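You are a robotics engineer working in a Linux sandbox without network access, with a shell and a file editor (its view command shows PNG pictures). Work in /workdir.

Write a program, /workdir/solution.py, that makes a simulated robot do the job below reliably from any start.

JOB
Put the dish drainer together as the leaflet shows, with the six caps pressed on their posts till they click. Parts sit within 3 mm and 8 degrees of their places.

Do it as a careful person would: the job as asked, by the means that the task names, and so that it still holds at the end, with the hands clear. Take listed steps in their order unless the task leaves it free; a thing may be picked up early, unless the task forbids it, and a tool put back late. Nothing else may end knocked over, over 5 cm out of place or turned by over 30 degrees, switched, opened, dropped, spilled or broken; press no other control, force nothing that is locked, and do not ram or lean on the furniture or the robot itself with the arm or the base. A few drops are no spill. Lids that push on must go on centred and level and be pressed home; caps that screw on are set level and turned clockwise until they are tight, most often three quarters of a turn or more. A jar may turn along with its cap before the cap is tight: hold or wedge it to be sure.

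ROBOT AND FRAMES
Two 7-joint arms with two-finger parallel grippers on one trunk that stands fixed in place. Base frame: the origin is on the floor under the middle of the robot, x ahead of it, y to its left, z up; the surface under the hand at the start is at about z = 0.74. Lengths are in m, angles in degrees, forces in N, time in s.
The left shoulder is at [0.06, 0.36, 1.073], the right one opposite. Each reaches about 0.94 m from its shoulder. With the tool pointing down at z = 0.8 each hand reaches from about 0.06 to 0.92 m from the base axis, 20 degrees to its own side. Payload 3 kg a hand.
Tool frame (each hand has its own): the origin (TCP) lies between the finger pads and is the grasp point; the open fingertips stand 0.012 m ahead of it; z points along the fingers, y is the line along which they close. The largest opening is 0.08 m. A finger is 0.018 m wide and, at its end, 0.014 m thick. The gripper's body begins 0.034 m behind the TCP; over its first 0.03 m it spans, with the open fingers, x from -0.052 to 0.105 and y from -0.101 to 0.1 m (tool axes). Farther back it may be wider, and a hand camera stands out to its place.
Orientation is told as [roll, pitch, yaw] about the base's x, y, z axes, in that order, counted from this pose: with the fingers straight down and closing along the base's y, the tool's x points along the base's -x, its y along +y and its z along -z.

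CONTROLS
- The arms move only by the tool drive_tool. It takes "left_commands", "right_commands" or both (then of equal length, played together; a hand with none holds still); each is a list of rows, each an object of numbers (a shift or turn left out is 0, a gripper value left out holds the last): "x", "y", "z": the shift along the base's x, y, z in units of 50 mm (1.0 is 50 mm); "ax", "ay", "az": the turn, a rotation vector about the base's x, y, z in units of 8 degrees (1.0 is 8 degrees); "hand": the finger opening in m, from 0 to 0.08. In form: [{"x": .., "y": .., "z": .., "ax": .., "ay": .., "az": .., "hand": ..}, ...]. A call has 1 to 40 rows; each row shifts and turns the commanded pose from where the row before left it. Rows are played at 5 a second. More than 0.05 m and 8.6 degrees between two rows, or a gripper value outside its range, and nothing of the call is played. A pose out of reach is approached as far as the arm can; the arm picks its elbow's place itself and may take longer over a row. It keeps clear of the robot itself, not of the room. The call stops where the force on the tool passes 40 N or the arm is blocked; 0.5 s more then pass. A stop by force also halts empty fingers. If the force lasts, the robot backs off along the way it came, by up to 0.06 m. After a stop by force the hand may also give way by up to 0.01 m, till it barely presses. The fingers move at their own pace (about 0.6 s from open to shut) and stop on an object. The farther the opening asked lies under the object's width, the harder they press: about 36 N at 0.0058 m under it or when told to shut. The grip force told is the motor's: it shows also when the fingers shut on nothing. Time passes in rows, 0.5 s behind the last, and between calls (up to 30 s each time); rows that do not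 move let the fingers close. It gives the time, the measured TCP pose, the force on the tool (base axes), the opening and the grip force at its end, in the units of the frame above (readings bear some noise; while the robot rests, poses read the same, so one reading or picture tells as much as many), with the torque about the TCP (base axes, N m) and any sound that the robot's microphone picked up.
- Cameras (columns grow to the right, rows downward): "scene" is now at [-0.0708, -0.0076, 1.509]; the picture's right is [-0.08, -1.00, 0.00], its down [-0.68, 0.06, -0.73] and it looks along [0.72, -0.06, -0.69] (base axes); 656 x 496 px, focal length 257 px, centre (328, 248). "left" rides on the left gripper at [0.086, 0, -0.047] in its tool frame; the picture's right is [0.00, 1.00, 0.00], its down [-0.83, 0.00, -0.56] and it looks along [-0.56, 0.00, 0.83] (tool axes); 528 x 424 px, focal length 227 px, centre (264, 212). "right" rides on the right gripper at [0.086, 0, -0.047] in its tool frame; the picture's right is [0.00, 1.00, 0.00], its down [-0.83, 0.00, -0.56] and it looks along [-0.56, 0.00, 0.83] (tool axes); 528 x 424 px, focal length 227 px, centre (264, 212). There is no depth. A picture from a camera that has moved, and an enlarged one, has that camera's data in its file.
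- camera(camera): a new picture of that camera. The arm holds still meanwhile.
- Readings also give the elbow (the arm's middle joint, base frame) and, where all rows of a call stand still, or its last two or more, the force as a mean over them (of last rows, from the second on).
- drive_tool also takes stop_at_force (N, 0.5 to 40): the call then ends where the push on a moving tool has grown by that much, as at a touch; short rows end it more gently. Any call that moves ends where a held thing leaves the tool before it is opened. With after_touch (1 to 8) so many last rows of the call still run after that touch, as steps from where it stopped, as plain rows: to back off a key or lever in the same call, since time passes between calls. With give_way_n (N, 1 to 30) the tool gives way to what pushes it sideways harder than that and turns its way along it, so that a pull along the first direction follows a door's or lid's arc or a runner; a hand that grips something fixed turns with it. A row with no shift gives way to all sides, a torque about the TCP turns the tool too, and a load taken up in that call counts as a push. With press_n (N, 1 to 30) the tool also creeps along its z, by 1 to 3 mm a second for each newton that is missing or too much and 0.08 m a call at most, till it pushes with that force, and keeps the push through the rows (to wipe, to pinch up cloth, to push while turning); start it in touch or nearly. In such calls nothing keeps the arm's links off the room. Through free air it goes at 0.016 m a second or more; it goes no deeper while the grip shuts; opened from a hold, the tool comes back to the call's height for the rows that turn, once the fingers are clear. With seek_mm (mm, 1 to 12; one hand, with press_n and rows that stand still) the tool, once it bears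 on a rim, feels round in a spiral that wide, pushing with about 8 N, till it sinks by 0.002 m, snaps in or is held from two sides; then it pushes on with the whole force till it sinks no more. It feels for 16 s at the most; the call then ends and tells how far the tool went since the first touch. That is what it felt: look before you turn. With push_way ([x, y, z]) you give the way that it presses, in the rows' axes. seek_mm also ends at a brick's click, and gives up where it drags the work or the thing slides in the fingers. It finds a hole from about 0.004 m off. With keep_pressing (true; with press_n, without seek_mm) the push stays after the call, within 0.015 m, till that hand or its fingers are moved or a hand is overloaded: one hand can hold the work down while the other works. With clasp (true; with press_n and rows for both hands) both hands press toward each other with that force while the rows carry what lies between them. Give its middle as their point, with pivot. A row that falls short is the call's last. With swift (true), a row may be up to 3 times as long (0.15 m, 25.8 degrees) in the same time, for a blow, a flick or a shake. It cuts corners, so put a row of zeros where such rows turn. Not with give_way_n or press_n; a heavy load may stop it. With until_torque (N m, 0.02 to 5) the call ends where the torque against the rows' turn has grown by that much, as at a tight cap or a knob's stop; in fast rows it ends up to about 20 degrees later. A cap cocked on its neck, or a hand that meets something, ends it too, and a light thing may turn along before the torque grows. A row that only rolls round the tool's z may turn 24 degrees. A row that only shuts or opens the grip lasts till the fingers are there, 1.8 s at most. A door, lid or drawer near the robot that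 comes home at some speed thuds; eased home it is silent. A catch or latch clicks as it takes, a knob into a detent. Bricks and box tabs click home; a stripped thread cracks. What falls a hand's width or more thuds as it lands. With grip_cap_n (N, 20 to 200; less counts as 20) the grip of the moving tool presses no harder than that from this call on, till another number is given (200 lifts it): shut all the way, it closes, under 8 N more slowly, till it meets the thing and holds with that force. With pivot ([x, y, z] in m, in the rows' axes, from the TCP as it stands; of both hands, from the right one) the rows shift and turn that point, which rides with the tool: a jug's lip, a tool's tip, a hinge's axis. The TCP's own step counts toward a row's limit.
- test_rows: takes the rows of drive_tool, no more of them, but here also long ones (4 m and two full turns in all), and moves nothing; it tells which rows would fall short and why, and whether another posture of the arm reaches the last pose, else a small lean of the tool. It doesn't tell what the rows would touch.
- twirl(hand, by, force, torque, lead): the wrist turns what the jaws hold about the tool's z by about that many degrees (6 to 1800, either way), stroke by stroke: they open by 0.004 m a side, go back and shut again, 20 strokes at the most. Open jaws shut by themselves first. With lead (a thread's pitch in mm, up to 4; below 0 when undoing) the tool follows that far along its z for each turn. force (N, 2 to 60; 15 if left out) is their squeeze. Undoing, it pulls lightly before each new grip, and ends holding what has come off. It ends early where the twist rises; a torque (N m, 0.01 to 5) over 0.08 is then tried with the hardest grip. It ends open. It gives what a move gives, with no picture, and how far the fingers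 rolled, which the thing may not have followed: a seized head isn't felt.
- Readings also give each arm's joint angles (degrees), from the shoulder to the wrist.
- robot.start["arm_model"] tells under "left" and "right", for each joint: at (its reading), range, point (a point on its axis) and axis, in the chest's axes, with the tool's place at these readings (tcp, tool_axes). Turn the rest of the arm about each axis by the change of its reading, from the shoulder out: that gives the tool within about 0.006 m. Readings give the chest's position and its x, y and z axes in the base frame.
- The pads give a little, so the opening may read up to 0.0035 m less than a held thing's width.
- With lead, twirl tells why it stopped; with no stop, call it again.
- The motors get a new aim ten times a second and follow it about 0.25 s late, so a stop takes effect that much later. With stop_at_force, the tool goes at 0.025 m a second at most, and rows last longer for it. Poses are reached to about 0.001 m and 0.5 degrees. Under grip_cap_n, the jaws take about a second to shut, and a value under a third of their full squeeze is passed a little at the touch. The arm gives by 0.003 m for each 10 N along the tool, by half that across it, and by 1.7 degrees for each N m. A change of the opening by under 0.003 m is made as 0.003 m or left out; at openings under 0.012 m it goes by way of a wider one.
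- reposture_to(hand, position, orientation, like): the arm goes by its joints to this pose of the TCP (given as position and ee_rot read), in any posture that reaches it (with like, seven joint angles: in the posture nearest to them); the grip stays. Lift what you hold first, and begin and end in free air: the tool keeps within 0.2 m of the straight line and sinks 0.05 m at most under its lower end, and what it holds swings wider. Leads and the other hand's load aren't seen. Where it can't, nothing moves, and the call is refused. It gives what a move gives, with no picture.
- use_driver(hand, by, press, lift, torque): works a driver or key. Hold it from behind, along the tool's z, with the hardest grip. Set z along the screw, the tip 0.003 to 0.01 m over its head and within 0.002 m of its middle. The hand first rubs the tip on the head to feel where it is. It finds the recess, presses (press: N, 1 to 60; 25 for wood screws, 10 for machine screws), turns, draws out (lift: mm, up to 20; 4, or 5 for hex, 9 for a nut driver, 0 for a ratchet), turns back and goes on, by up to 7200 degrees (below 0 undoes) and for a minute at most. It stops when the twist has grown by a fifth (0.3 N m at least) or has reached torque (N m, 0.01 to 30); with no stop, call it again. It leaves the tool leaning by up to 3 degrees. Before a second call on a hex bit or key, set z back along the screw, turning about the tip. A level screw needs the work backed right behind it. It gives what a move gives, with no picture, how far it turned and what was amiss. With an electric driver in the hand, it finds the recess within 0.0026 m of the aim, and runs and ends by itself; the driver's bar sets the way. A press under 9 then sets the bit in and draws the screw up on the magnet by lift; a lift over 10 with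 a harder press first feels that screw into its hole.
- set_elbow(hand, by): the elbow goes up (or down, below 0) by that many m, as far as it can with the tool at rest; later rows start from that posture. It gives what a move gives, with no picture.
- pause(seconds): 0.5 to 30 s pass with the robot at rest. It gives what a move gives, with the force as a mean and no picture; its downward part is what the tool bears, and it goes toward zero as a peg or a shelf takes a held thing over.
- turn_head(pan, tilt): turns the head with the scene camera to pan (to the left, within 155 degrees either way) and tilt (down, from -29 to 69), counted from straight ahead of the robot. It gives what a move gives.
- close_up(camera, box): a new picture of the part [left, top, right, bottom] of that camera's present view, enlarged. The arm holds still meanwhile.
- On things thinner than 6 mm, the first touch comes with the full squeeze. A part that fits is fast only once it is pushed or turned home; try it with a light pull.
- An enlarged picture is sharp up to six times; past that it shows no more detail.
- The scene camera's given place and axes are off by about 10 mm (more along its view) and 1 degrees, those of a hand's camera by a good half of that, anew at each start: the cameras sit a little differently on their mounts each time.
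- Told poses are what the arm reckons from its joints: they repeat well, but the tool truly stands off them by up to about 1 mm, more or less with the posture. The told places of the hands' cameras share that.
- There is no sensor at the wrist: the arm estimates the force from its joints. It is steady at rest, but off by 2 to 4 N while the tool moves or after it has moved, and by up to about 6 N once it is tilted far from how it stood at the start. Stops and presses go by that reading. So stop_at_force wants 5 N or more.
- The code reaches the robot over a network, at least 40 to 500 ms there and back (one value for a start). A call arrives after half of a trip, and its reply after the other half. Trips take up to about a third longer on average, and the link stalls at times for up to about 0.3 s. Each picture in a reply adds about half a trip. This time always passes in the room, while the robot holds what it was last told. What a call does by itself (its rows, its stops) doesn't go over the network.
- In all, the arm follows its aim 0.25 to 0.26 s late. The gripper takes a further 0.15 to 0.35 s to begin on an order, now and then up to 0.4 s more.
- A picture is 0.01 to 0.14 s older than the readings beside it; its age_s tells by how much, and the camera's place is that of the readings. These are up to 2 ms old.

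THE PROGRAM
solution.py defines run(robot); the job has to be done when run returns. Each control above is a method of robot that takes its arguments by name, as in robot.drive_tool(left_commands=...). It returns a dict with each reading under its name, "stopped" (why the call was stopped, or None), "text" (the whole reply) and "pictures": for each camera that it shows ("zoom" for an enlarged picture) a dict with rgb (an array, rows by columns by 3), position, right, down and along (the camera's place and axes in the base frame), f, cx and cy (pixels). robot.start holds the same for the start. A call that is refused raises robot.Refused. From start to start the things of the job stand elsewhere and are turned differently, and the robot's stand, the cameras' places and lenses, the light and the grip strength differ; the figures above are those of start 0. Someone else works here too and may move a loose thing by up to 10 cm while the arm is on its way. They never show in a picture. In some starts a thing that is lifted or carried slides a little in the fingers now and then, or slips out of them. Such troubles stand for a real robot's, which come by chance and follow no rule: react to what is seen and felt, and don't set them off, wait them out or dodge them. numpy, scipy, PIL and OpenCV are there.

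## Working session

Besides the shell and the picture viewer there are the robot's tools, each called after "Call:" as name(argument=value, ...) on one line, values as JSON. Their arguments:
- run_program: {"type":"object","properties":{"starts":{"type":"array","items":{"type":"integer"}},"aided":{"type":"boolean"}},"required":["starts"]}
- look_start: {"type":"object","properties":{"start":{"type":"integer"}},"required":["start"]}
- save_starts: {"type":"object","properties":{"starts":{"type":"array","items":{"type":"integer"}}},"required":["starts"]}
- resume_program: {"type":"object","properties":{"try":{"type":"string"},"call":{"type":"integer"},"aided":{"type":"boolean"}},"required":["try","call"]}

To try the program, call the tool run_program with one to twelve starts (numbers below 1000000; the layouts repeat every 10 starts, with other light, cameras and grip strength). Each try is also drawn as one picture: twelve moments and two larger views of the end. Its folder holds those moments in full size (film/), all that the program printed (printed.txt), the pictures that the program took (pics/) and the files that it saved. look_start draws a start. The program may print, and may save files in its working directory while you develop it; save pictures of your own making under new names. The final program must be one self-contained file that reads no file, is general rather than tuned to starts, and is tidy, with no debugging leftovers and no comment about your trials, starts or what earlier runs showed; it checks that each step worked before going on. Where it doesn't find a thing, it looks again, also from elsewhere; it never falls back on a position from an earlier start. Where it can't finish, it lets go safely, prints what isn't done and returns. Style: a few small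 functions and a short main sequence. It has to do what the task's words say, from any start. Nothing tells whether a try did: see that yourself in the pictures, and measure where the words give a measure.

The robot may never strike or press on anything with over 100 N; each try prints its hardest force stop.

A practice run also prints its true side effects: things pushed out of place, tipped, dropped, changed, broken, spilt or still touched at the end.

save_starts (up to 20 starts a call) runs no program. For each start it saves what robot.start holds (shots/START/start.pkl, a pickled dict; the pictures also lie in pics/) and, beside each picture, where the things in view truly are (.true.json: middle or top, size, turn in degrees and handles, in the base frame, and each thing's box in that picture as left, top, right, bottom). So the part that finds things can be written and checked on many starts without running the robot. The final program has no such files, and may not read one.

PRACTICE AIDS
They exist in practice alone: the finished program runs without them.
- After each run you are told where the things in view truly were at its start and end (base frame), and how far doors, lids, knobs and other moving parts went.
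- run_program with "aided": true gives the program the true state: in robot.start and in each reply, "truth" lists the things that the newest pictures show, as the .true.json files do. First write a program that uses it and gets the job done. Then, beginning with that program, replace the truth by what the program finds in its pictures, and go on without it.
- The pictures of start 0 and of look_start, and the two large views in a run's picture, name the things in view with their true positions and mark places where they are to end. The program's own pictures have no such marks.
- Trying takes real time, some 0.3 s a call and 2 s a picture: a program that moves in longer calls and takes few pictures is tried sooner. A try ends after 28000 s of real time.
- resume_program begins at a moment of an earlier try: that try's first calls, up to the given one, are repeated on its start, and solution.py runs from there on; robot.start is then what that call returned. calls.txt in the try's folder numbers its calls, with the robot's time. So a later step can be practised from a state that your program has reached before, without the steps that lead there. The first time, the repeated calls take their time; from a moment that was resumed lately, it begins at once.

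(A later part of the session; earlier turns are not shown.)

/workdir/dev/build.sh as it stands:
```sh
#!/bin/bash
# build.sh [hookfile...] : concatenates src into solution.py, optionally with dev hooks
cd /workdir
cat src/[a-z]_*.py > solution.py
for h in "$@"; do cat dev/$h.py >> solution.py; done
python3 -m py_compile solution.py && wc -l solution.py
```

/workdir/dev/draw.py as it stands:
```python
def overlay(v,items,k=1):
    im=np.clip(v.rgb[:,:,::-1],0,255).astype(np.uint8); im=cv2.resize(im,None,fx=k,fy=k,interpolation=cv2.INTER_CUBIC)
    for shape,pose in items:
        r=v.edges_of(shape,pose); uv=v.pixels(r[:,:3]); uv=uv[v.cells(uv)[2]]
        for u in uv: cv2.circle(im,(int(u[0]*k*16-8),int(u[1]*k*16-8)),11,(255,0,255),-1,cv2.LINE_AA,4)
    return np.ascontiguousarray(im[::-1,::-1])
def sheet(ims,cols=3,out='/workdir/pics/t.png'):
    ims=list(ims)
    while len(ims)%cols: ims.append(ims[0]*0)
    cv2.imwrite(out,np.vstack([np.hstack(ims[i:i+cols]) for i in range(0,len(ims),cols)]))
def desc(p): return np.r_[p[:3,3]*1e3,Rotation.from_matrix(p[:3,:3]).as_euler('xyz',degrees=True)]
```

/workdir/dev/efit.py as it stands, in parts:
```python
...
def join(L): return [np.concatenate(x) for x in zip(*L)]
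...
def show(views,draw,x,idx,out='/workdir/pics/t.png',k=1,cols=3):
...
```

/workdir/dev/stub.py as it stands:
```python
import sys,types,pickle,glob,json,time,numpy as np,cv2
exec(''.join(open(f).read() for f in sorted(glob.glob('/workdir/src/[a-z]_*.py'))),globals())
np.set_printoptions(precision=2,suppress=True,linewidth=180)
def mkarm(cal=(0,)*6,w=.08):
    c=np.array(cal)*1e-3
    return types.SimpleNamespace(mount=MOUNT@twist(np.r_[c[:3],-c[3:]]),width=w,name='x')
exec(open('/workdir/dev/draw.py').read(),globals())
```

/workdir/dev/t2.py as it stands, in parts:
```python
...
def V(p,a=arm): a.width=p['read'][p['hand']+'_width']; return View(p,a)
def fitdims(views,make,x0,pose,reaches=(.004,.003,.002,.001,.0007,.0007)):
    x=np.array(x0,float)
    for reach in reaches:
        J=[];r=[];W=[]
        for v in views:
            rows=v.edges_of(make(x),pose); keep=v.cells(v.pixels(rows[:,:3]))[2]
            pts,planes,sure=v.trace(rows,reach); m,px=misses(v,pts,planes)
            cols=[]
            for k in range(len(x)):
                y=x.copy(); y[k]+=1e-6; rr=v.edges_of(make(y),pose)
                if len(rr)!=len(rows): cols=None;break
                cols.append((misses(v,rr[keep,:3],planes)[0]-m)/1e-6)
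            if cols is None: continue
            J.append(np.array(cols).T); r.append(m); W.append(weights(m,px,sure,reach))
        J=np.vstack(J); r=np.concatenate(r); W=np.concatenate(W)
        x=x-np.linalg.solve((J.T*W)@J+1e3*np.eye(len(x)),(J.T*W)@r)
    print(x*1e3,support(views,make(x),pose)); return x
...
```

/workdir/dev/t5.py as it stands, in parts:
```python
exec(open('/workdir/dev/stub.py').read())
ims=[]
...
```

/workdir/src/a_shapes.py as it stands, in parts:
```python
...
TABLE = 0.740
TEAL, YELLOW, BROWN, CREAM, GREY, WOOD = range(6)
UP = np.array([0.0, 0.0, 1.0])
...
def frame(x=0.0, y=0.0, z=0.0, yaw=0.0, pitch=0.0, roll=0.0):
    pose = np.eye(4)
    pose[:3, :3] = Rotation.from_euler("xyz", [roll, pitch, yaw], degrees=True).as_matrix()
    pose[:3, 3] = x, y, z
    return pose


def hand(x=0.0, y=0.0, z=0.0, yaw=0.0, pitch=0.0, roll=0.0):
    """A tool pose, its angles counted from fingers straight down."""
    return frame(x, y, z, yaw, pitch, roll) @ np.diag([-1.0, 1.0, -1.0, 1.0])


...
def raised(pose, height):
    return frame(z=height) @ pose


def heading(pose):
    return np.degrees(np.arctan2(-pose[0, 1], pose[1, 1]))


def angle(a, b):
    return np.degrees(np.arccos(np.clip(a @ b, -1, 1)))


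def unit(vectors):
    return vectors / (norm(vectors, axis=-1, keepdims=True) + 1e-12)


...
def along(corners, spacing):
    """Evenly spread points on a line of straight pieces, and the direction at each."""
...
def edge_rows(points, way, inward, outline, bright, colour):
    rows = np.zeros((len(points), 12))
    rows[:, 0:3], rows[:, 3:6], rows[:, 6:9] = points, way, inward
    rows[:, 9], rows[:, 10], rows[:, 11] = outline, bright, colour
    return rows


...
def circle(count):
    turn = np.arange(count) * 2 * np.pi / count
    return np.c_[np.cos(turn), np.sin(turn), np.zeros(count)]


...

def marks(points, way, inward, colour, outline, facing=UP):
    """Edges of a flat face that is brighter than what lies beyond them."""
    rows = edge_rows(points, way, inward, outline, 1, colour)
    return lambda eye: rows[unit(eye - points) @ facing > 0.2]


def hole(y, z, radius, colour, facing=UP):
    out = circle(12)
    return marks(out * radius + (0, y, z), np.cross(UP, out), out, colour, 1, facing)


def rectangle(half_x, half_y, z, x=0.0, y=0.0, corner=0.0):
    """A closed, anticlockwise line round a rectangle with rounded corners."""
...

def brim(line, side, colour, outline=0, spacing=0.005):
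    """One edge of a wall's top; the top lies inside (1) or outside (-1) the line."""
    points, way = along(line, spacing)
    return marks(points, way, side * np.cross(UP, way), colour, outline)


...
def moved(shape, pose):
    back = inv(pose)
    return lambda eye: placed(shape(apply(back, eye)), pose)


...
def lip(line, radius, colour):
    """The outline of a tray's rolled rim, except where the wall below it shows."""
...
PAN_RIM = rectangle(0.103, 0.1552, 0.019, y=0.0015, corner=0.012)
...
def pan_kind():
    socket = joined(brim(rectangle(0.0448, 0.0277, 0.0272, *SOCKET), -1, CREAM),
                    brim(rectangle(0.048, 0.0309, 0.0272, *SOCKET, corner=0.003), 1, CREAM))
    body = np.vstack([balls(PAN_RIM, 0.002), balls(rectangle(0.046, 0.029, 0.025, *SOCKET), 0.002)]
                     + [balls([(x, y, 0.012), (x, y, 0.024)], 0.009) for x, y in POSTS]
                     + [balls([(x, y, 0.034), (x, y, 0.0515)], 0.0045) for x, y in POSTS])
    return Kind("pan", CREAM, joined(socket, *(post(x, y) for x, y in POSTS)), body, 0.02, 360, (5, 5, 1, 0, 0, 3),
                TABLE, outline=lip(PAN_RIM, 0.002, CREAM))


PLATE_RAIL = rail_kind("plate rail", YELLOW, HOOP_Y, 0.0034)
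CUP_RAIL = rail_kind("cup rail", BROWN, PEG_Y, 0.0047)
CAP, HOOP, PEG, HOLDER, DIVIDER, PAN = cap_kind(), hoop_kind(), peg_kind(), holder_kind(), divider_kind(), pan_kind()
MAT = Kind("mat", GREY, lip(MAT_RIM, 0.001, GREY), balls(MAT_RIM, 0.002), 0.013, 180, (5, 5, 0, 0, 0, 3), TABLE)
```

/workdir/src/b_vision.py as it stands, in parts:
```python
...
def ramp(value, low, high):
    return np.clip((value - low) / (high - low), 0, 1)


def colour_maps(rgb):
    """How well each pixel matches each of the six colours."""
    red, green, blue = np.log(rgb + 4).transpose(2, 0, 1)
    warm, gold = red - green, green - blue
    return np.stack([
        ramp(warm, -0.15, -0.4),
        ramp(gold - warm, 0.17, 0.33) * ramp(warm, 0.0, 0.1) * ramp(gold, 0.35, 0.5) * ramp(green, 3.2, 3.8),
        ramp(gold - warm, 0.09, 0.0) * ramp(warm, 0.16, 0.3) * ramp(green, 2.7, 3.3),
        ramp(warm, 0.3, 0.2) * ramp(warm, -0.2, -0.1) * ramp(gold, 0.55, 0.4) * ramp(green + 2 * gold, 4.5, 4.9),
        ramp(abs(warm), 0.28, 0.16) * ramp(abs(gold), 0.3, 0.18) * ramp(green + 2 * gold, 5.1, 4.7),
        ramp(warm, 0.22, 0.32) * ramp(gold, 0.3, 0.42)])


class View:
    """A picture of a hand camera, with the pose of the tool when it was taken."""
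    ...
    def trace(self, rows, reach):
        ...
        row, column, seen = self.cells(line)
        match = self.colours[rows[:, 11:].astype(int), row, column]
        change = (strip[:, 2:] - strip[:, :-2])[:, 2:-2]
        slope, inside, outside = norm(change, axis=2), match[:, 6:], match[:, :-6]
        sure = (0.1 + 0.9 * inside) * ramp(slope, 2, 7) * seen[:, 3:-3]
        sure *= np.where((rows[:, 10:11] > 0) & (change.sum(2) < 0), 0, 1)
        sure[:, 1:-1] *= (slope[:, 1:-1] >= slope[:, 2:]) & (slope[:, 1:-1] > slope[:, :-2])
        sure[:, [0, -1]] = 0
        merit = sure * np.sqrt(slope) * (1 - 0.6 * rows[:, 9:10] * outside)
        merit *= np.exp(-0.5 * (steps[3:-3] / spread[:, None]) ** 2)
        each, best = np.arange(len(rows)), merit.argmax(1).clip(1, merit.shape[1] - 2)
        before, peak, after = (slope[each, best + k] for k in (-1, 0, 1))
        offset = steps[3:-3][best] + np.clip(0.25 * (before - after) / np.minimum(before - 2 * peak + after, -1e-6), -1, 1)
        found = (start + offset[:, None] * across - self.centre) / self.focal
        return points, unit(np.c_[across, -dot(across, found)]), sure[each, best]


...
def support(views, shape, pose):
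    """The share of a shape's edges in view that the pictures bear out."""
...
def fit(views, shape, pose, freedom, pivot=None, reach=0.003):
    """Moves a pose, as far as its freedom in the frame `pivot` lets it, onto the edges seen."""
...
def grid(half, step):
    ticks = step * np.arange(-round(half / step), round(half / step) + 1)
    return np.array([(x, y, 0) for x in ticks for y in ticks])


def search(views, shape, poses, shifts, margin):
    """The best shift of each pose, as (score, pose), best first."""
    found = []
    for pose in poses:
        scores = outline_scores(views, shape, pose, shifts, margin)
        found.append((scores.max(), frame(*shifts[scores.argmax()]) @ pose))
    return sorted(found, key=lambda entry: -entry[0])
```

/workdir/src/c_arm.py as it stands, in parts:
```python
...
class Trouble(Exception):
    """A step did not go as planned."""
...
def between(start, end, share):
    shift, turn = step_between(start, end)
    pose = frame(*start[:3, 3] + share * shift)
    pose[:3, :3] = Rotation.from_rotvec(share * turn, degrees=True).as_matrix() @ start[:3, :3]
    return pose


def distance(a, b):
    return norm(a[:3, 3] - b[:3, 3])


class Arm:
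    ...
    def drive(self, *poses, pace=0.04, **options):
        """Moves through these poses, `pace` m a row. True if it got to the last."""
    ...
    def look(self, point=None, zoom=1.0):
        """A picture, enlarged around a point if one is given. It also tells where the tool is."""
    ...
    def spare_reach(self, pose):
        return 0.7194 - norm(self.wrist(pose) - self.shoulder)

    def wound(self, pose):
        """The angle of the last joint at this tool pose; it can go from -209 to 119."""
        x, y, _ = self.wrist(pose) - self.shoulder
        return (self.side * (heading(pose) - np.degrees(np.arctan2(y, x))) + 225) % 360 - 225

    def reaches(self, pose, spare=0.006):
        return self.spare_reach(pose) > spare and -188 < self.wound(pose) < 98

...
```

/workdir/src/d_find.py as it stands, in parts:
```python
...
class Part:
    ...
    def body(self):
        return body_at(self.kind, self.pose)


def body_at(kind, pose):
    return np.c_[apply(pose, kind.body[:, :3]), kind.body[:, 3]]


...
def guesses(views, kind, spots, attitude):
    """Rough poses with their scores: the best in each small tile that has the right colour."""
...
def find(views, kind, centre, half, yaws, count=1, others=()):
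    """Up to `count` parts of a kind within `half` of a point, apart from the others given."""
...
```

View /workdir/pics/t.png

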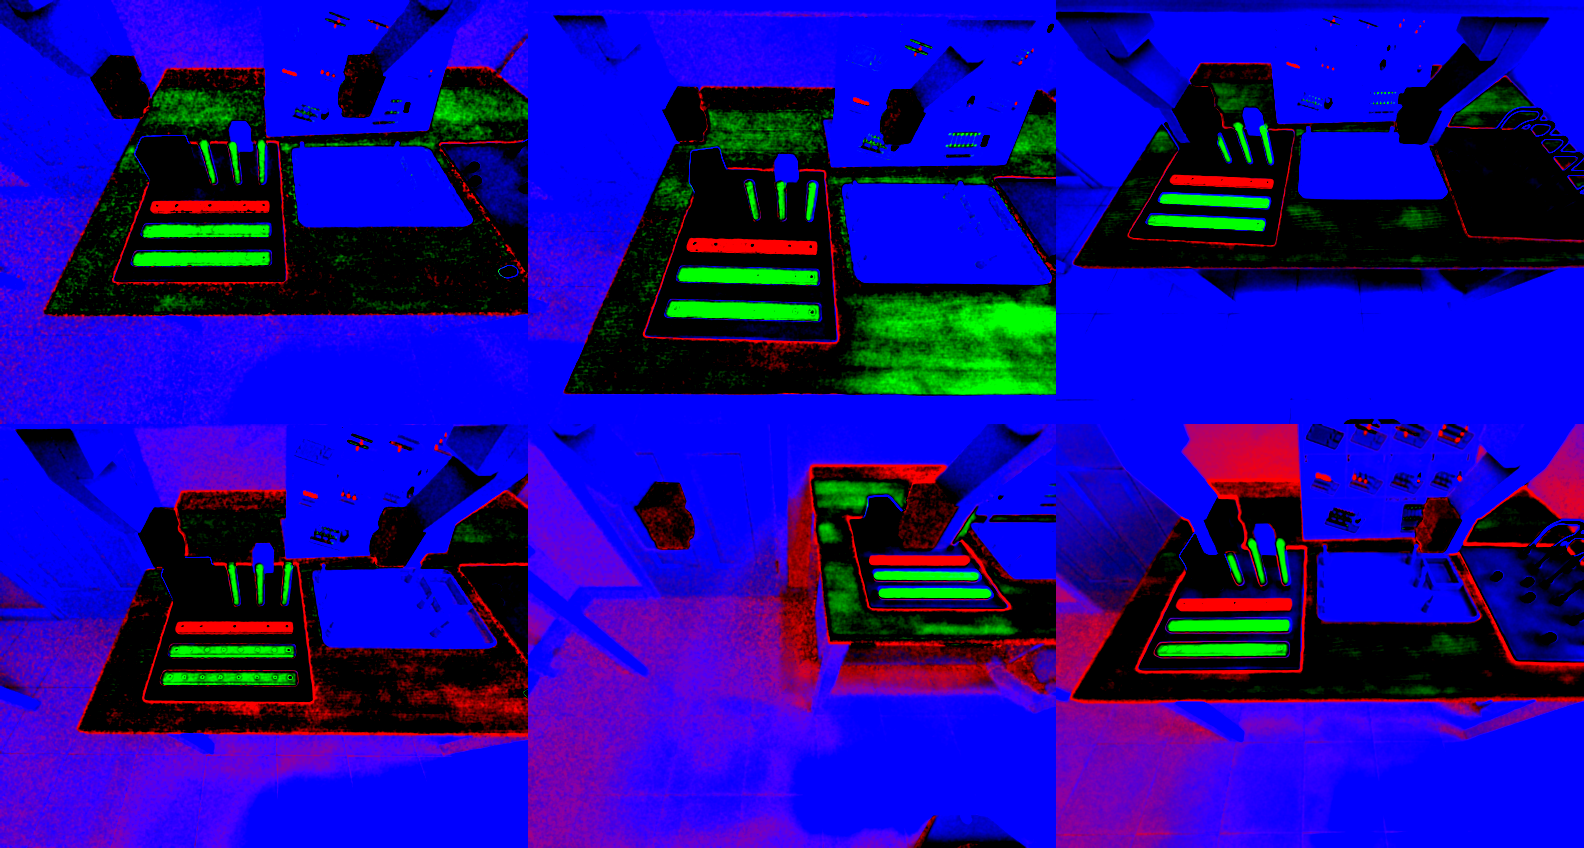

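```bash
cd /workdir; python3 - <<'E'
s=open('src/a_shapes.py').read()
s=s.replace('''def marks(points, way, inward, colour, outline, facing=UP):
    """Edges of a flat face that is brighter than what lies beyond them."""
    rows = edge_rows(points, way, inward, outline, 1, colour)
    return lambda eye: rows[unit(eye - points) @ facing > 0.2]


def hole(y, z, radius, colour, facing=UP):
    out = circle(12)
    return marks(out * radius + (0, y, z), np.cross(UP, out), out, colour, 1, facing)
''','''def marks(points, way, inward, colour):
    """Edges of a top face that is brighter than what lies beyond them."""
    rows = edge_rows(points, way, inward, 0, 1, colour)
    return lambda eye: rows[unit(eye - points)[:, 2] > 0.2]


def hole(y, z, radius, colour):
    out = circle(12)
    return marks(out * radius + (0, y, z), np.cross(UP, out), out, colour)
''')
s=s.replace('''def brim(line, side, colour, outline=0, spacing=0.005):''','''def brim(line, side, colour):''')
s=s.replace('''    points, way = along(line, spacing)
    return marks(points, way, side * np.cross(UP, way), colour, outline)''','''    points, way = along(line, 0.005)
    return marks(points, way, side * np.cross(UP, way), colour)''')
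open('src/a_shapes.py','w').write(s)
E
cat > src/e_plan.py <<'E'


# ---------------------------------------------------------------- planning moves

class Bench:
    """The two arms and everything that has been found on the table."""

    def __init__(self, robot):
        self.left, self.right = Arm(robot, "left", 1), Arm(robot, "right", -1)
        self.arms, self.parts = (self.left, self.right), []

    def all(self, *kinds):
        return [part for part in self.parts if part.kind in kinds]

    def loose(self, *kinds):
        return [part for part in self.all(*kinds) if part.place is None]

    def mounted(self):
        return [part for part in self.parts if part.place is not None]

    def others(self, part):
        return [other for other in self.parts if other is not part and other.kind is not MAT]

    def obstacles(self, without=None):
        return np.vstack([np.zeros((1, 4))] + [part.body for part in self.parts if part is not without])

    @property
    def pan(self):
        return self.all(PAN)[0]

    def set_pan(self, pose):
        shift = pose @ inv(self.pan.pose)
        for part in [self.pan, *self.mounted()]:
            part.pose = shift @ part.pose


def turns(kind):
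    """The turns about its own z that leave a part looking the same."""
    return [frame(yaw=yaw) for yaw in range(0, 360, kind.period or 15)]


def ease(arm, tool, opening, obstacles):
    """How well the hand can come straight down to a tool pose, 0 at best; None if it can't."""
    if not (arm.reaches(tool) and arm.reaches(raised(tool, 0.07))):
        return None
    room = min(arm.room(raised(tool, height), opening, obstacles) for height in (0, 0.012, 0.025, 0.045, 0.07))
    if room < 0.0015:
        return None
    return (1000 * max(0.008 - room, 0) + 100 * max(0.035 - arm.spare_reach(tool), 0)
            + angle(tool[:3, 2], -UP) / 12 + abs(arm.wound(tool) + 10) / 100) * -1


def best_way(arm, kind, pose, hold, opening, obstacles, drop=0.0):
    """The best (ease, turn, height) for a hand with this hold on a part that is at `pose`."""
    ways = []
    for turn, height in product(turns(kind), np.linspace(0, drop, 4 if drop else 1)):
        score = ease(arm, raised(pose @ turn @ inv(hold), height), opening, obstacles)
        if score is not None:
            ways.append((score - 100 * height, turn, height))
    return max(ways, key=lambda way: way[0], default=None)


def plan(bench, part, start, goal, drop=0.0):
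    """The best (ease, arm, grip, turn) to take a part from one pose to another, or None."""
    obstacles, plans = bench.obstacles(part), []
    for arm, grip in product(bench.arms, part.kind.grips):
        first = best_way(arm, part.kind, start, inv(grip.pose), grip.opening, obstacles)
        second = first and best_way(arm, part.kind, goal, inv(grip.pose), grip.width + 0.01, obstacles, drop)
        if second:
            plans.append((first[0] + second[0] - grip.cost, arm, grip, first[1]))
    return max(plans, key=lambda entry: entry[0], default=None)


def at_height(pose, z):
    return raised(pose, z - pose[2, 3])


def swing(arm, start, goal):
    """Poses from one to another, turning the way that the last joint allows."""
    turn = arm.side * (arm.wound(goal) - arm.wound(start))
    turn += (heading(goal) - heading(start) - turn + 180) % 360 - 180
    unturned = goal.copy()
    unturned[:3, :3] = (frame(yaw=-turn) @ goal)[:3, :3]
    poses = []
    for share in np.linspace(0, 1, int(max(distance(start, goal) / 0.02, abs(turn) / 7)) + 2):
        pose = between(start, unturned, share)
        pose[:3, :3] = (frame(yaw=share * turn) @ pose)[:3, :3]
        poses.append(pose)
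    return poses


def free(arm, tool, obstacles):
    load = arm.load is None or gap(body_at(arm.load.kind, tool @ arm.hold), obstacles) > 0.012
    return load and arm.room(tool, max(arm.opening, arm.width), obstacles) > 0.012


def travel(bench, arm, goal):
    """Straight up, across at the lowest height that is clear, and straight down to the goal."""
    other = bench.arms[arm is bench.left]
    if distance(other.aim, other.home) > 0.02 and goal is not arm.home:
        travel(bench, other, other.home)
    obstacles, level = bench.obstacles(arm.load), swing(arm, arm.aim, goal)
    low = max(arm.aim[2, 3], goal[2, 3])
    for height in np.arange(low, low + 0.2, 0.015):
        if all(free(arm, at_height(pose, height), obstacles) for pose in level):
            break
    across = [at_height(pose, height) for pose in level[:-1:2] + level[-1:]]
    if not arm.drive(*across, goal):
        raise Trouble(f"the {arm.name} arm was stopped on its way")


def viewpoints(bench, arm, point, reach, angles):
    """Tool poses that the arm can take to look at a point from `reach` away, at these (yaw, pitch)."""
    poses = []
    for yaw, pitch in angles:
        camera = hand(yaw=yaw, pitch=pitch) @ MOUNT
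        tool = hand(*point - camera[:3, 3] - reach * camera[:3, 2], yaw, pitch)
        while arm.room(tool, 0.08, bench.obstacles()) < 0.02 or tool[2, 3] < TABLE + 0.15:
            tool = frame(*-0.01 * camera[:3, 2]) @ tool
        if arm.reaches(tool, 0.015):
            poses.append(tool)
    return poses


def tour(bench, arm, point, reach, angles):
    """Pictures of a point from several sides."""
    views, arm.opening = [], 0.08
    for tool in viewpoints(bench, arm, np.asarray(point), reach, angles):
        travel(bench, arm, tool)
        views.append(arm.look())
    return views
E
cat > src/f_survey.py <<'E'


# ---------------------------------------------------------------- the first look round

SLIGHT = np.arange(-9, 10, 3)


def usual_yaws(kind):
    if not kind.period:
        return [0]
    return range(0, 180, 10) if kind is HOLDER else SLIGHT + 90 * (kind is HOOP)


def all_yaws(kind):
    return range(0, kind.period or 1, 4 if kind.body[:, :2].max() > 0.1 else 8)


def collect(bench, views, wanted, centre, half, yaws=usual_yaws):
    """Adds what is still missing of the wanted {kind: number}; true if nothing is missing then."""
    for kind, count in wanted.items():
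        missing = count - len(bench.all(kind))
        if missing > 0:
            others = bench.all(MAT) if kind is MAT else bench.others(None)
            bench.parts += find(views, kind, centre, half, yaws(kind), missing, others)
    return all(len(bench.all(kind)) >= count for kind, count in wanted.items())


def survey(bench, arm, views, wanted, centre, half):
    """Finds the wanted parts; where these views don't show them all, it looks from elsewhere."""
    if collect(bench, views, wanted, centre, half):
        return
    for x, y, yaw in ((-0.05, 0.1, -30), (-0.05, -0.1, 30), (0.05, 0, 0)):
        views = tour(bench, arm, np.r_[centre[:2], TABLE] + (x, y, 0), 0.33, [(yaw, 0)])
        if collect(bench, views, wanted, centre, half) or collect(bench, views, wanted, centre, half + 0.1, all_yaws):
            return
    raise Trouble("not found: " + ", ".join(k.name for k, count in wanted.items() if len(bench.all(k)) < count))


def survey_side(bench, arm, landmarks, wanted):
    """Calibrates one hand's camera on the landmarks of its side, then finds the other parts there."""
    guess = np.array([0.74, 0.34 * arm.side, TABLE])
    survey(bench, arm, tour(bench, arm, guess, 0.36, [(0, 0)]), landmarks, guess, 0.28)
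    parts = sorted(bench.all(*landmarks), key=lambda part: part.pose[0, 3])[:3]
    angles = [(-90, 0), (-90, 25), (-45, 0), (0, 0), (0, 20), (45, 0), (90, 0)]
    views = tour(bench, arm, np.mean([part.middle for part in parts], axis=0), 0.23, angles)
    calibrate(arm, views, parts)
    centre = parts[-1].middle * (1, 1, 0) + (0.03, 0.04 * (arm is bench.right), TABLE)
    bench.parts = [part for part in bench.parts if part.kind not in landmarks or part in parts]
    views = views[2:6:3] + tour(bench, arm, centre, 0.33, [(25, 0), (-25, 0)])
    survey(bench, arm, views, landmarks | wanted, centre, 0.28)


def table_edge(views, y):
    """The front edge of the table near this y, as a pose with x pointing onto the table."""
    points, way = along([(0, -0.12, 0), (0, 0.12, 0)], 0.008)
    rows = edge_rows(points, way, (1, 0, 0), 1, 0, WOOD)
    shifts = np.outer(np.arange(-0.1, 0.1, 0.002), (1, 0, 0))
    score, pose = search(views, lambda eye: rows, [frame(0.55, y, TABLE, yaw) for yaw in SLIGHT], shifts, 0.004)[0]
    if score < 0.2:
        raise Trouble("the table's front edge is not found")
    return fit(views, lambda eye: rows, pose, (5, 0, 0, 0, 0, 3))[0]


def survey_all(bench):
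    survey_side(bench, bench.right, {HOOP: 6}, {CAP: 6, MAT: 1})
    survey_side(bench, bench.left, {PLATE_RAIL: 2, CUP_RAIL: 1}, {PEG: 3, HOLDER: 1, DIVIDER: 1, MAT: 2})
    middle = np.mean([mat.middle for mat in bench.all(MAT)], axis=0)
    views = tour(bench, bench.left, middle, 0.26, [(-40, 0), (0, 0)])
    survey(bench, bench.left, views, {PAN: 1}, middle, 0.15)
    return table_edge(tour(bench, bench.left, (0.58, middle[1], TABLE), 0.26, [(0, 20)]), middle[1])
E
cat > dev/hooks.py <<'E'


# ================================================================ dev hooks
import pickle as _pickle, time as _time, traceback as _tb, types as _types
np.set_printoptions(precision=2, suppress=True, linewidth=200)
def desc(p): return np.r_[p[:3,3]*1e3,Rotation.from_matrix(p[:3,:3]).as_euler('xyz',degrees=True)]
def tdesc(p): return desc(p@np.diag([-1.,1,-1,1]))
_LOG={'views':[],'states':[]}
_calls=[0]
class _Spy:
    def __init__(s,r): s._r=r; s.start=r.start; s.Refused=r.Refused
    def __getattr__(s,n):
        f=getattr(s._r,n)
        def g(**k):
            _calls[0]+=1
            r=f(**k)
            if r.get('stopped'): print('   call',_calls[0],'t',r.get('clock'),'STOP',str(r['stopped'])[:150])
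            t=r['text'].lower()
            for w in ('click','thud','crack','sound','heard'):
                if w in t: i=t.index(w); print('   call',_calls[0],'SOUND',r['text'][max(0,i-60):i+60].replace('\n',' | ')); break
            return r
        return g
_vinit=View.__init__
def _vi(s,picture,arm):
    _vinit(s,picture,arm); s.id=len(_LOG['views'])
    d={k:v for k,v in picture.items() if k!='rgb'}; d['png']=cv2.imencode('.png',picture['rgb'])[1].tobytes()
    d.update(hand=arm.name,width=arm.width,mount=arm.mount,call=_calls[0],hold=arm.hold if arm.load else None,
             parts=[(p.kind.name,p.pose,p.place,p is arm.load) for p in _B[0].parts])
    _LOG['views'].append(d)
View.__init__=_vi
_B=[None]
_binit=Bench.__init__
def _bi(s,robot): _binit(s,robot); _B[0]=s
Bench.__init__=_bi
_cal=calibrate
def calibrate(arm,views,parts):
    try: _cal(arm,views,parts)
    finally: print('cal',arm.name,[v.id for v in views],desc(inv(MOUNT)@arm.mount),np.array([[support([v],p.shape,p.pose) for p in parts] for v in views]).mean(1))
_run=run
def run(robot):
    t=_time.time()
    try: _run(_Spy(robot))
    except Exception: print(_tb.format_exc())
    finally:
        _LOG['parts']=[(p.kind.name,p.pose,p.place) for p in _B[0].parts]
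        _LOG['mounts']=[a.mount for a in _B[0].arms]
        _pickle.dump(_LOG,open('log.pkl','wb')); print('calls',_calls[0],'views',len(_LOG['views']),'real',round(_time.time()-t))
E
cat > src/z_run.py <<'E'


def run(robot):
    bench = Bench(robot)
    edge = survey_all(bench)
    print('edge', desc(edge))
    _LOG['edge'] = edge
E
dev/build.sh hooks
```

```text
1013 solution.py
```

Call:
run_program(starts=[0,1])

```text
start 0: the program ran to its end; ended at 141 s after 46 calls; force stops 0; side effects: none; picture: runs/009_start0/film.png
truly, at the start (base frame, m): plate rail middle [0.617, 0.271, 0.751], turned -88.0 degrees; plate rail middle [0.671, 0.273, 0.751], turned -88.0 degrees; cup rail middle [0.725, 0.274, 0.751], turned -88.0 degrees; plate hoop middle [0.628, -0.435, 0.791], turned -94.0 degrees; plate hoop middle [0.68, -0.439, 0.791], turned -94.0 degrees; plate hoop middle [0.731, -0.442, 0.791], turned -94.0 degrees; plate hoop middle [0.783, -0.446, 0.791], turned -94.0 degrees; plate hoop middle [0.835, -0.449, 0.791], turned -94.0 degrees; plate hoop middle [0.887, -0.453, 0.791], turned -94.0 degrees; cup peg middle [0.784, 0.276, 0.802], turned -88.0 degrees; cup peg middle [0.786, 0.226, 0.802], turned -88.0 degrees; cup peg middle [0.787, 0.176, 0.802], turned -88.0 degrees; cutlery holder middle [0.847, 0.353, 0.786], turned 2.0 degrees; cutlery divider middle [0.866, 0.223, 0.794], turned -88.0 degrees; post cap middle [0.664, -0.549, 0.748], turned 86.0 degrees; post cap middle [0.641, -0.35, 0.752], turned 78.0 degrees
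truly, at the end (base frame, m): plate rail middle [0.617, 0.271, 0.751], turned -88.0 degrees; plate rail middle [0.671, 0.273, 0.751], turned -88.0 degrees; cup rail middle [0.725, 0.274, 0.751], turned -88.0 degrees; plate hoop middle [0.628, -0.435, 0.791], turned -94.0 degrees; plate hoop middle [0.68, -0.439, 0.791], turned -94.0 degrees; plate hoop middle [0.731, -0.442, 0.791], turned -94.0 degrees; plate hoop middle [0.783, -0.446, 0.791], turned -94.0 degrees; plate hoop middle [0.835, -0.449, 0.791], turned -94.0 degrees; plate hoop middle [0.887, -0.453, 0.791], turned -94.0 degrees; cup peg middle [0.784, 0.276, 0.802], turned -88.0 degrees; cup peg middle [0.786, 0.226, 0.802], turned -88.0 degrees; cup peg middle [0.787, 0.176, 0.802], turned -88.0 degrees; cutlery holder middle [0.847, 0.353, 0.786], turned 2.0 degrees; cutlery divider middle [0.866, 0.223, 0.794], turned -88.0 degrees; post cap middle [0.664, -0.549, 0.748], turned 86.0 degrees; post cap middle [0.641, -0.35, 0.752], turned 78.0 degrees
cal right [1, 2, 3, 4, 5, 6, 7] [ 3.35  0.95  6.33  0.63 -0.4   0.05] [0.66 0.74 0.69 0.71 0.69 0.71 0.7 ]
cal left [11, 12, 13, 14, 15, 16] [ 4.74  0.67  4.66 -0.32  0.53 -0.01] [0.68 0.79 0.73 0.75 0.87 0.78]
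edge [542.1  -57.95 740.     0.    -0.    -0.26]
calls 46 views 22 real 224

start 1: the program ran to its end; ended at 121 s after 44 calls; force stops 0; side effects: none; picture: runs/009_start1/film.png
truly, at the start (base frame, m): plate rail middle [0.628, 0.216, 0.751], turned -90.0 degrees; plate rail middle [0.682, 0.216, 0.751], turned -90.0 degrees; cup rail middle [0.736, 0.216, 0.751], turned -90.0 degrees; plate hoop middle [0.629, -0.518, 0.791], turned -88.0 degrees; plate hoop middle [0.681, -0.516, 0.791], turned -88.0 degrees; plate hoop middle [0.733, -0.515, 0.791], turned -88.0 degrees; plate hoop middle [0.785, -0.514, 0.791], turned -88.0 degrees; plate hoop middle [0.837, -0.512, 0.791], turned -88.0 degrees; plate hoop middle [0.889, -0.511, 0.791], turned -88.0 degrees; cup peg middle [0.795, 0.216, 0.802], turned -90.0 degrees; cup peg middle [0.795, 0.166, 0.802], turned -90.0 degrees; cup peg middle [0.795, 0.116, 0.802], turned -90.0 degrees; cutlery holder middle [0.827, 0.308, 0.786], turned -178.0 degrees; cutlery divider middle [0.875, 0.161, 0.794], turned -90.0 degrees; post cap middle [0.605, -0.291, 0.748], turned -151.0 degrees; post cap middle [0.678, -0.372, 0.752], turned -114.0 degrees
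truly, at the end (base frame, m): plate rail middle [0.628, 0.216, 0.751], turned -90.0 degrees; plate rail middle [0.682, 0.216, 0.751], turned -90.0 degrees; cup rail middle [0.736, 0.216, 0.751], turned -90.0 degrees; plate hoop middle [0.629, -0.518, 0.791], turned -88.0 degrees; plate hoop middle [0.681, -0.516, 0.791], turned -88.0 degrees; plate hoop middle [0.733, -0.515, 0.791], turned -88.0 degrees; plate hoop middle [0.785, -0.514, 0.791], turned -88.0 degrees; plate hoop middle [0.837, -0.512, 0.791], turned -88.0 degrees; plate hoop middle [0.889, -0.511, 0.791], turned -88.0 degrees; cup peg middle [0.795, 0.166, 0.802], turned -90.0 degrees; cup peg middle [0.795, 0.116, 0.802], turned -90.0 degrees; cutlery divider middle [0.875, 0.161, 0.794], turned -90.0 degrees; post cap middle [0.605, -0.291, 0.748], turned -151.0 degrees; post cap middle [0.678, -0.372, 0.752], turned -114.0 degrees; post cap middle [0.8, -0.334, 0.752], turned 84.0 degrees; post cap middle [0.781, -0.434, 0.752], turned -41.0 degrees
cal right [1, 2, 3, 4, 5, 6, 7] [-1.87 -1.68 -1.75 -0.32  0.46 -0.45] [0.72 0.77 0.75 0.74 0.71 0.74 0.76]
cal left [11, 12, 13, 14, 15, 16] [-8.08 -4.45  2.5   0.09 -0.04  0.39] [0.72 0.76 0.71 0.69 0.84 0.71]
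edge [ 541.39 -121.69  740.      0.     -0.     -0.05]
calls 44 views 21 real 204
```

```bash
cd /workdir; cat >> dev/stub.py <<'E'
KINDS={k.name:k for k in (PLATE_RAIL,CUP_RAIL,CAP,HOOP,PEG,HOLDER,DIVIDER,PAN,MAT)}
def load(run):
    run=glob.glob(f'/workdir/runs/{run}*')[0] if not run.startswith('/') else run
    return pickle.load(open(run+'/log.pkl','rb'))
def getview(L,i,final=True):
    d=dict(L['views'][i]); d['rgb']=cv2.imdecode(np.frombuffer(d['png'],np.uint8),1)
    arm=types.SimpleNamespace(mount=L['mounts'][d['hand']=='right'] if final else d['mount'],width=d['width'],name=d['hand'])
    v=View(d,arm); v.d=d; return v
def getparts(entries): return [Part(KINDS[e[0]],e[1],e[2]) for e in entries]
def tdesc(p): return desc(p@np.diag([-1.,1,-1,1]))
E
cat > dev/show.py <<'E'
# show.py RUN ids [cols] [raw] : overlays of the parts as known at the NEXT view
exec(open('/workdir/dev/stub.py').read())
L=load(sys.argv[1]); ims=[]; mode=sys.argv[4] if len(sys.argv)>4 else ''
for i in map(int,sys.argv[2].split(',')):
    v=getview(L,i); j=i+1
    while j<len(L['views']) and L['views'][j]['call']==L['views'][j-1]['call']+1: j+=1
    nxt=L['views'][j] if j<len(L['views']) and mode!='final' else None
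    E=nxt['parts'] if nxt else L['parts']; items=[]
    for e in E:
        p=Part(KINDS[e[0]],e[1])
        if nxt and e[3] and v.d['hold'] is not None: p.pose=v.tool@nxt['hold']
        items.append((p.shape,p.pose))
    im=overlay(v,[] if mode=='raw' else items); cv2.putText(im,f"{i} c{v.d['call']}",(5,18),0,.6,(0,255,255),2); ims.append(im)
sheet(ims,int(sys.argv[3]) if len(sys.argv)>3 else 3)
E
python3 - <<'E'
exec(open('/workdir/dev/stub.py').read())
for r in ('009_start0','009_start1'):
    L=load(r)
    for n,p,_ in L['parts']: print(n,desc(p))
E
python3 dev/show.py 009_start0 1,5,8,14,17,21 3 final
```

```text
hoop [ 678.99 -438.16  745.27    0.35    0.24   86.42]
hoop [ 627.04 -434.7   745.64    0.3     0.08   86.32]
hoop [ 731.27 -441.12  745.17    0.18   -0.09   86.72]
hoop [ 835.73 -447.64  744.76   -0.15    0.22   86.4 ]
hoop [ 783.38 -444.48  745.05   -0.08    0.12   86.43]
hoop [ 887.55 -451.22  744.45   -0.06    0.41   86.72]
cap [ 797.4  -307.31  743.31    0.     -0.     -0.  ]
cap [ 733.84 -262.81  743.4     0.     -0.      0.  ]
cap [ 791.92 -354.48  743.91    0.     -0.      0.  ]
cap [ 883.21 -357.91  743.45    0.     -0.     -0.  ]
cap [ 664.23 -548.68  740.26   -0.     -0.     -0.  ]
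cap [ 640.7  -349.01  744.      0.     -0.     -0.  ]
mat [ 761.69 -389.62  740.     -0.      0.     -2.8 ]
plate rail [670.37 271.29 745.36   0.    -0.     1.52]
plate rail [616.43 269.82 745.22  -0.    -0.     1.52]
cup rail [724.34 272.85 745.61   0.    -0.     1.54]
peg [783.64 274.4  746.57   0.08  -0.08  -0.  ]
peg [784.97 224.21 746.77  -0.06  -0.06   0.  ]
peg [786.14 174.29 746.39   0.1    0.17   0.  ]
holder [847.91 351.58 745.26  -0.    -0.    92.01]
divider [866.09 221.49 745.37   0.19  -0.13   2.11]
mat [749.85 273.72 740.     0.     0.     2.42]
pan [797.49 -70.8  739.13   0.    -0.     0.15]
hoop [ 680.8  -516.18  745.71   -0.03    0.17   92.21]
hoop [ 628.58 -518.31  745.98    0.02    0.3    92.35]
hoop [ 733.16 -514.02  745.41   -0.07   -0.17   92.36]
hoop [ 837.37 -510.32  745.32   -0.12   -0.03   92.45]
hoop [ 785.18 -512.32  745.4    -0.15   -0.03   92.09]
hoop [ 889.63 -508.3   745.04   -0.1    -0.14   92.43]
cap [ 840.54 -350.2   743.73    0.     -0.     -0.  ]
cap [ 798.72 -331.5   743.65   -0.     -0.     -0.  ]
cap [ 676.21 -371.49  744.04    0.     -0.      0.  ]
cap [ 780.23 -432.21  744.14    0.     -0.     -0.  ]
cap [ 788.85 -583.82  744.38   -0.     -0.     -0.  ]
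cap [ 601.65 -291.08  740.13   -0.     -0.      0.  ]
mat [ 757.52 -459.8   740.     -0.      0.      3.  ]
plate rail [627.14 215.76 745.01  -0.    -0.    -0.07]
plate rail [681.13 215.6  745.    -0.    -0.    -0.07]
cup rail [735.24 215.67 744.94   0.    -0.    -0.09]
peg [793.19 115.28 746.31  -0.05   0.41  -0.  ]
peg [793.72 165.16 746.22  -0.05   0.18  -0.  ]
peg [793.9  215.14 746.24  -0.09   0.19  -0.  ]
holder [827.58 307.93 744.88  -0.    -0.    93.01]
divider [874.47 159.82 744.19  -0.1    0.57   1.8 ]
mat [762.13 216.43 740.    -0.     0.    -0.09]
pan [ 794.35 -112.6   741.33   -0.     -0.     -0.11]
```

View /workdir/pics/t.png

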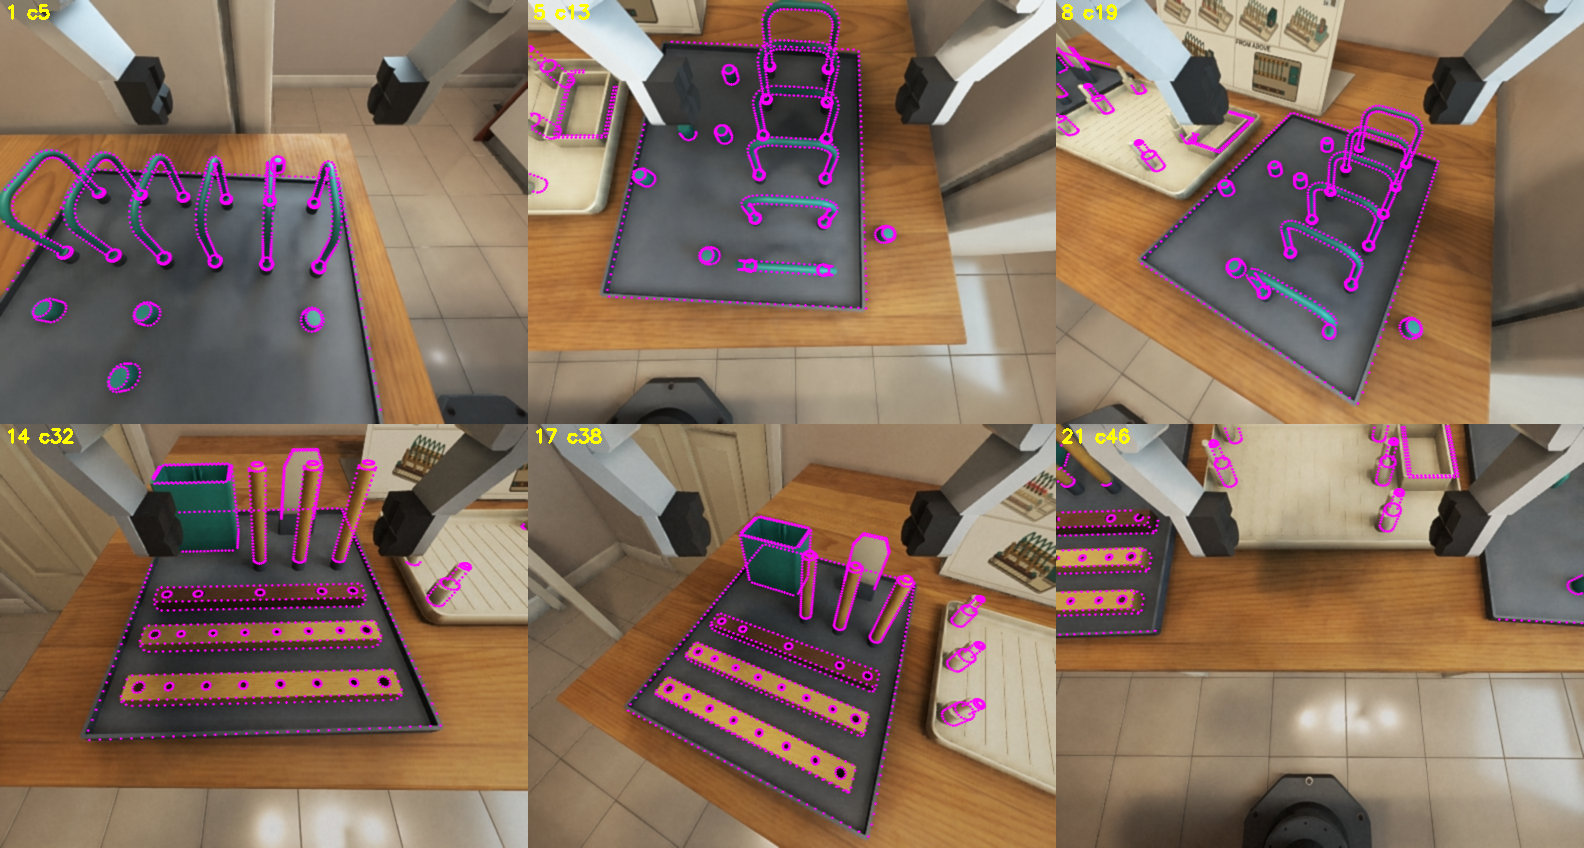

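```bash
cd /workdir; python3 - <<'E'
exec(open('/workdir/dev/stub.py').read())
L=load('009_start0'); V=[getview(L,i) for i in (19,20)]
spots=grid(.15,.003)+(.755,-.058,0)
rough=sorted([g for y in SLIGHT for g in guesses(V,PAN,spots,frame(z=.74,yaw=y))],key=lambda g:-g[0])
for s,p in rough[:4]: print(round(s,2),desc(p))
p0=rough[0][1]; p1,s=fit(V,PAN.outline,p0,PAN.freedom); print(desc(p1),s)
p2,s=fit(V,PAN.shape,p1,PAN.freedom); print(desc(p2),s)
p3,s=fit(V,PAN.shape,frame(.7987,-.064,.741),PAN.freedom); print(desc(p3),s)
ims=[overlay(v,[(PAN.outline,p),(PAN.shape,p)]) for p in (p0,p3) for v in V]
ims+=[np.repeat((v.colours[CREAM]*255).astype(np.uint8)[::-1,::-1,None],3,2) for v in V]
sheet(ims[0::2]+ims[1::2])
E
```

```text
0.59 [794. -73. 740.   0.   0.   0.]
0.59 [794. -61. 740.   0.   0.   0.]
0.5 [797. -70. 740.   0.   0.  -3.]
0.47 [797. -70. 740.   0.   0.   3.]
[792.39 -71.44 740.37   0.    -0.     0.01] 0.73732287
[792.67 -70.74 739.18   0.    -0.     0.31] 0.24706383
[796.62 -63.49 740.89  -0.     0.    -0.3 ] 0.5039091
```

View /workdir/pics/t.png

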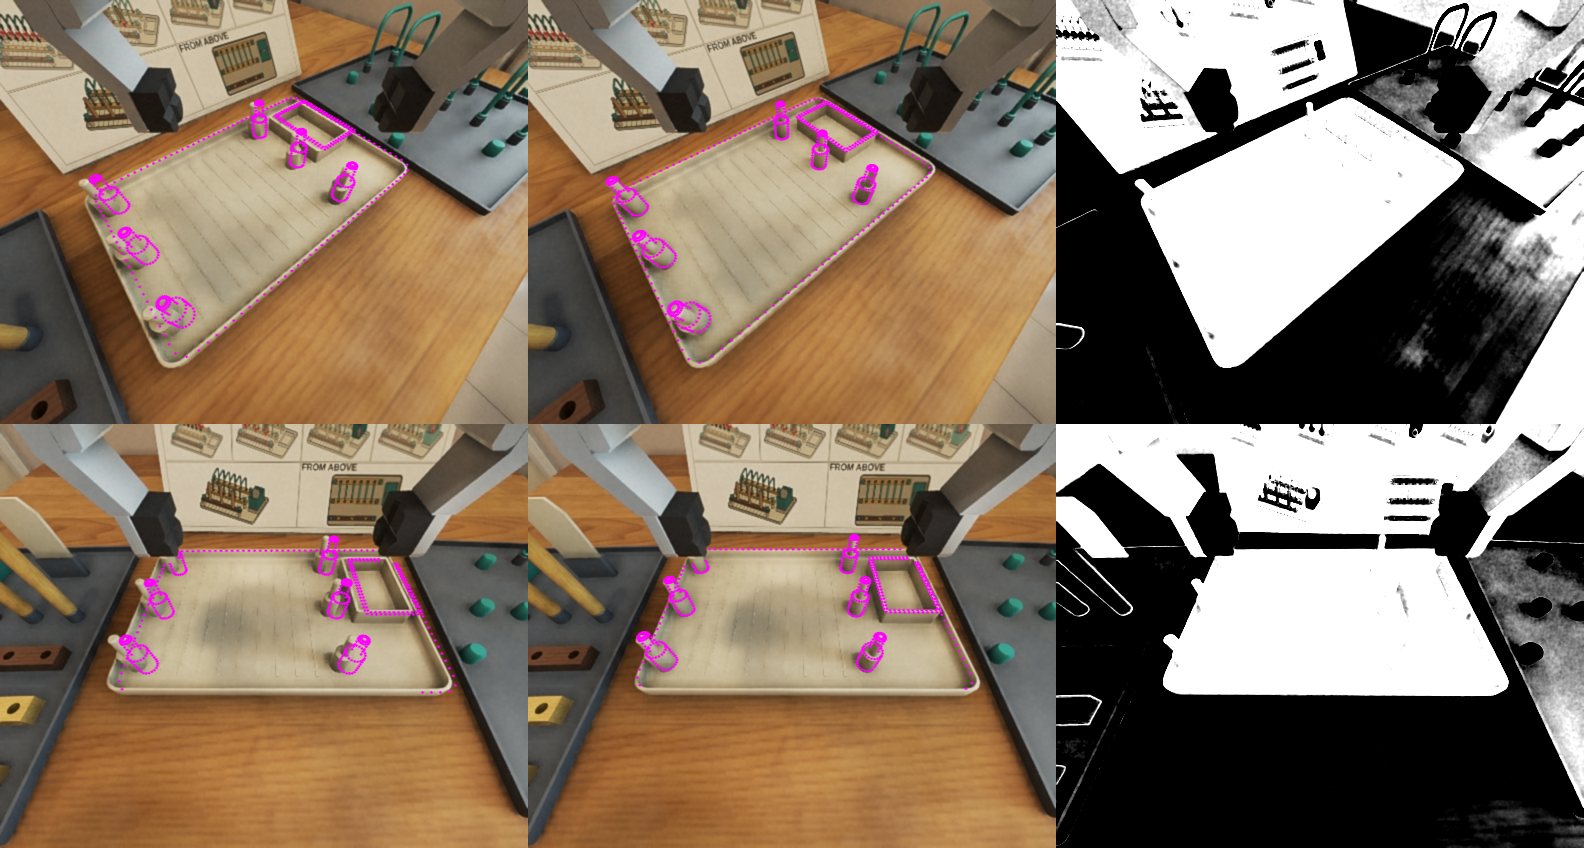

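```bash
cd /workdir; python3 - <<'E'
s=open('src/b_vision.py').read()
s=s.replace('''    return np.stack([
        ramp(warm, -0.15, -0.4),''','''    wood = ramp(warm + gold, 0.45, 0.7)
    return np.stack([
        ramp(warm, -0.15, -0.4),''')
s=s.replace('''        ramp(abs(warm), 0.28, 0.16) * ramp(abs(gold), 0.3, 0.18) * ramp(green + 2 * gold, 5.1, 4.7),
        ramp(warm, 0.22, 0.32) * ramp(gold, 0.3, 0.42)])''','''        1 - wood, wood])''')
s=s.replace('(1 - 0.6 * rows[:, 9:10] * outside)','(1 - 0.75 * rows[:, 9:10] * outside)')
open('src/b_vision.py','w').write(s)
s=open('src/a_shapes.py').read()
s=s.replace('GREY','PLAIN').replace('outline=lip(PAN_RIM, 0.002, CREAM)','outline=lip(PAN_RIM, 0.002, PLAIN)')
open('src/a_shapes.py','w').write(s)
s=open('dev/t2.py').read()
open('dev/dims.py','w').write(s[s.index('def fitdims'):s.index('T=[V(p)')])
E
python3 - <<'E'
exec(open('/workdir/dev/stub.py').read()); exec(open('/workdir/dev/dims.py').read())
ims=[]
for r,ids,p0,mats in (('009_start0',(19,20,21),frame(.7966,-.0635,.741),(((1,2,3,4,5,6,7,8,9),frame(.7617,-.3896,.74,-3.6)),((11,12,13,14,15,16,17,18),frame(.75,.274,.7413,1.5)))),('009_start1',(18,19,20),frame(.794,-.12,.741),(((1,2,3,4,5,6,7,8,9),frame(.7575,-.46,.74,2.2)),((11,12,13,14,15,16,17),frame(.762,.216,.741,0))))):
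    L=load(r); V=[getview(L,i) for i in ids]
    p,s=max((fit(V,PAN.shape,frame(*d)@p0,PAN.freedom) for d in grid(.004,.004)),key=lambda e:e[1]); print(desc(p),s)
    def rim2(x): return lip(rectangle(x[2],x[3],x[4],x[0],x[1],corner=.012),.002,PLAIN)
    c=fitdims(V,rim2,[0,0,.103,.158,.018],p)
    ims.append(overlay(V[0],[(rim2(c),p),(PAN.shape,p)]))
    for ids,m in mats:
        R=[getview(L,i) for i in ids]
        def mat(x): return moved(lip(rectangle(x[2],x[3],x[4],x[0],x[1]),.001,PLAIN),frame(yaw=x[5]*1000))
        d=fitdims(R,mat,[0,0,.17,.138,.012,0],m,(.006,.005,.004,.003,.002,.001,.001))
        ims.append(overlay(R[-2],[(mat(d),m)]))
sheet(ims)
E
```

```text
[793.77 -63.09 741.91  -0.    -0.    -0.04] 0.8120609
[ -0.74  -1.1  104.09 157.86  19.7 ] 0.88240415
[ -0.67   2.07 170.02 139.68  11.71   0.08] 0.6917753
[ -1.67  -0.47 168.87 139.1   11.83   0.05] 0.71930635
[ 794.19 -112.67  741.31   -0.      0.     -0.13] 0.74907476
[  1.24  -1.58 104.   159.26  18.29] 0.724249
[ -0.43   0.6  170.13 138.5   11.65   0.03] 0.7170482
[ -3.32  -0.53 168.64 139.1   11.95  -0.1 ] 0.6428339
```

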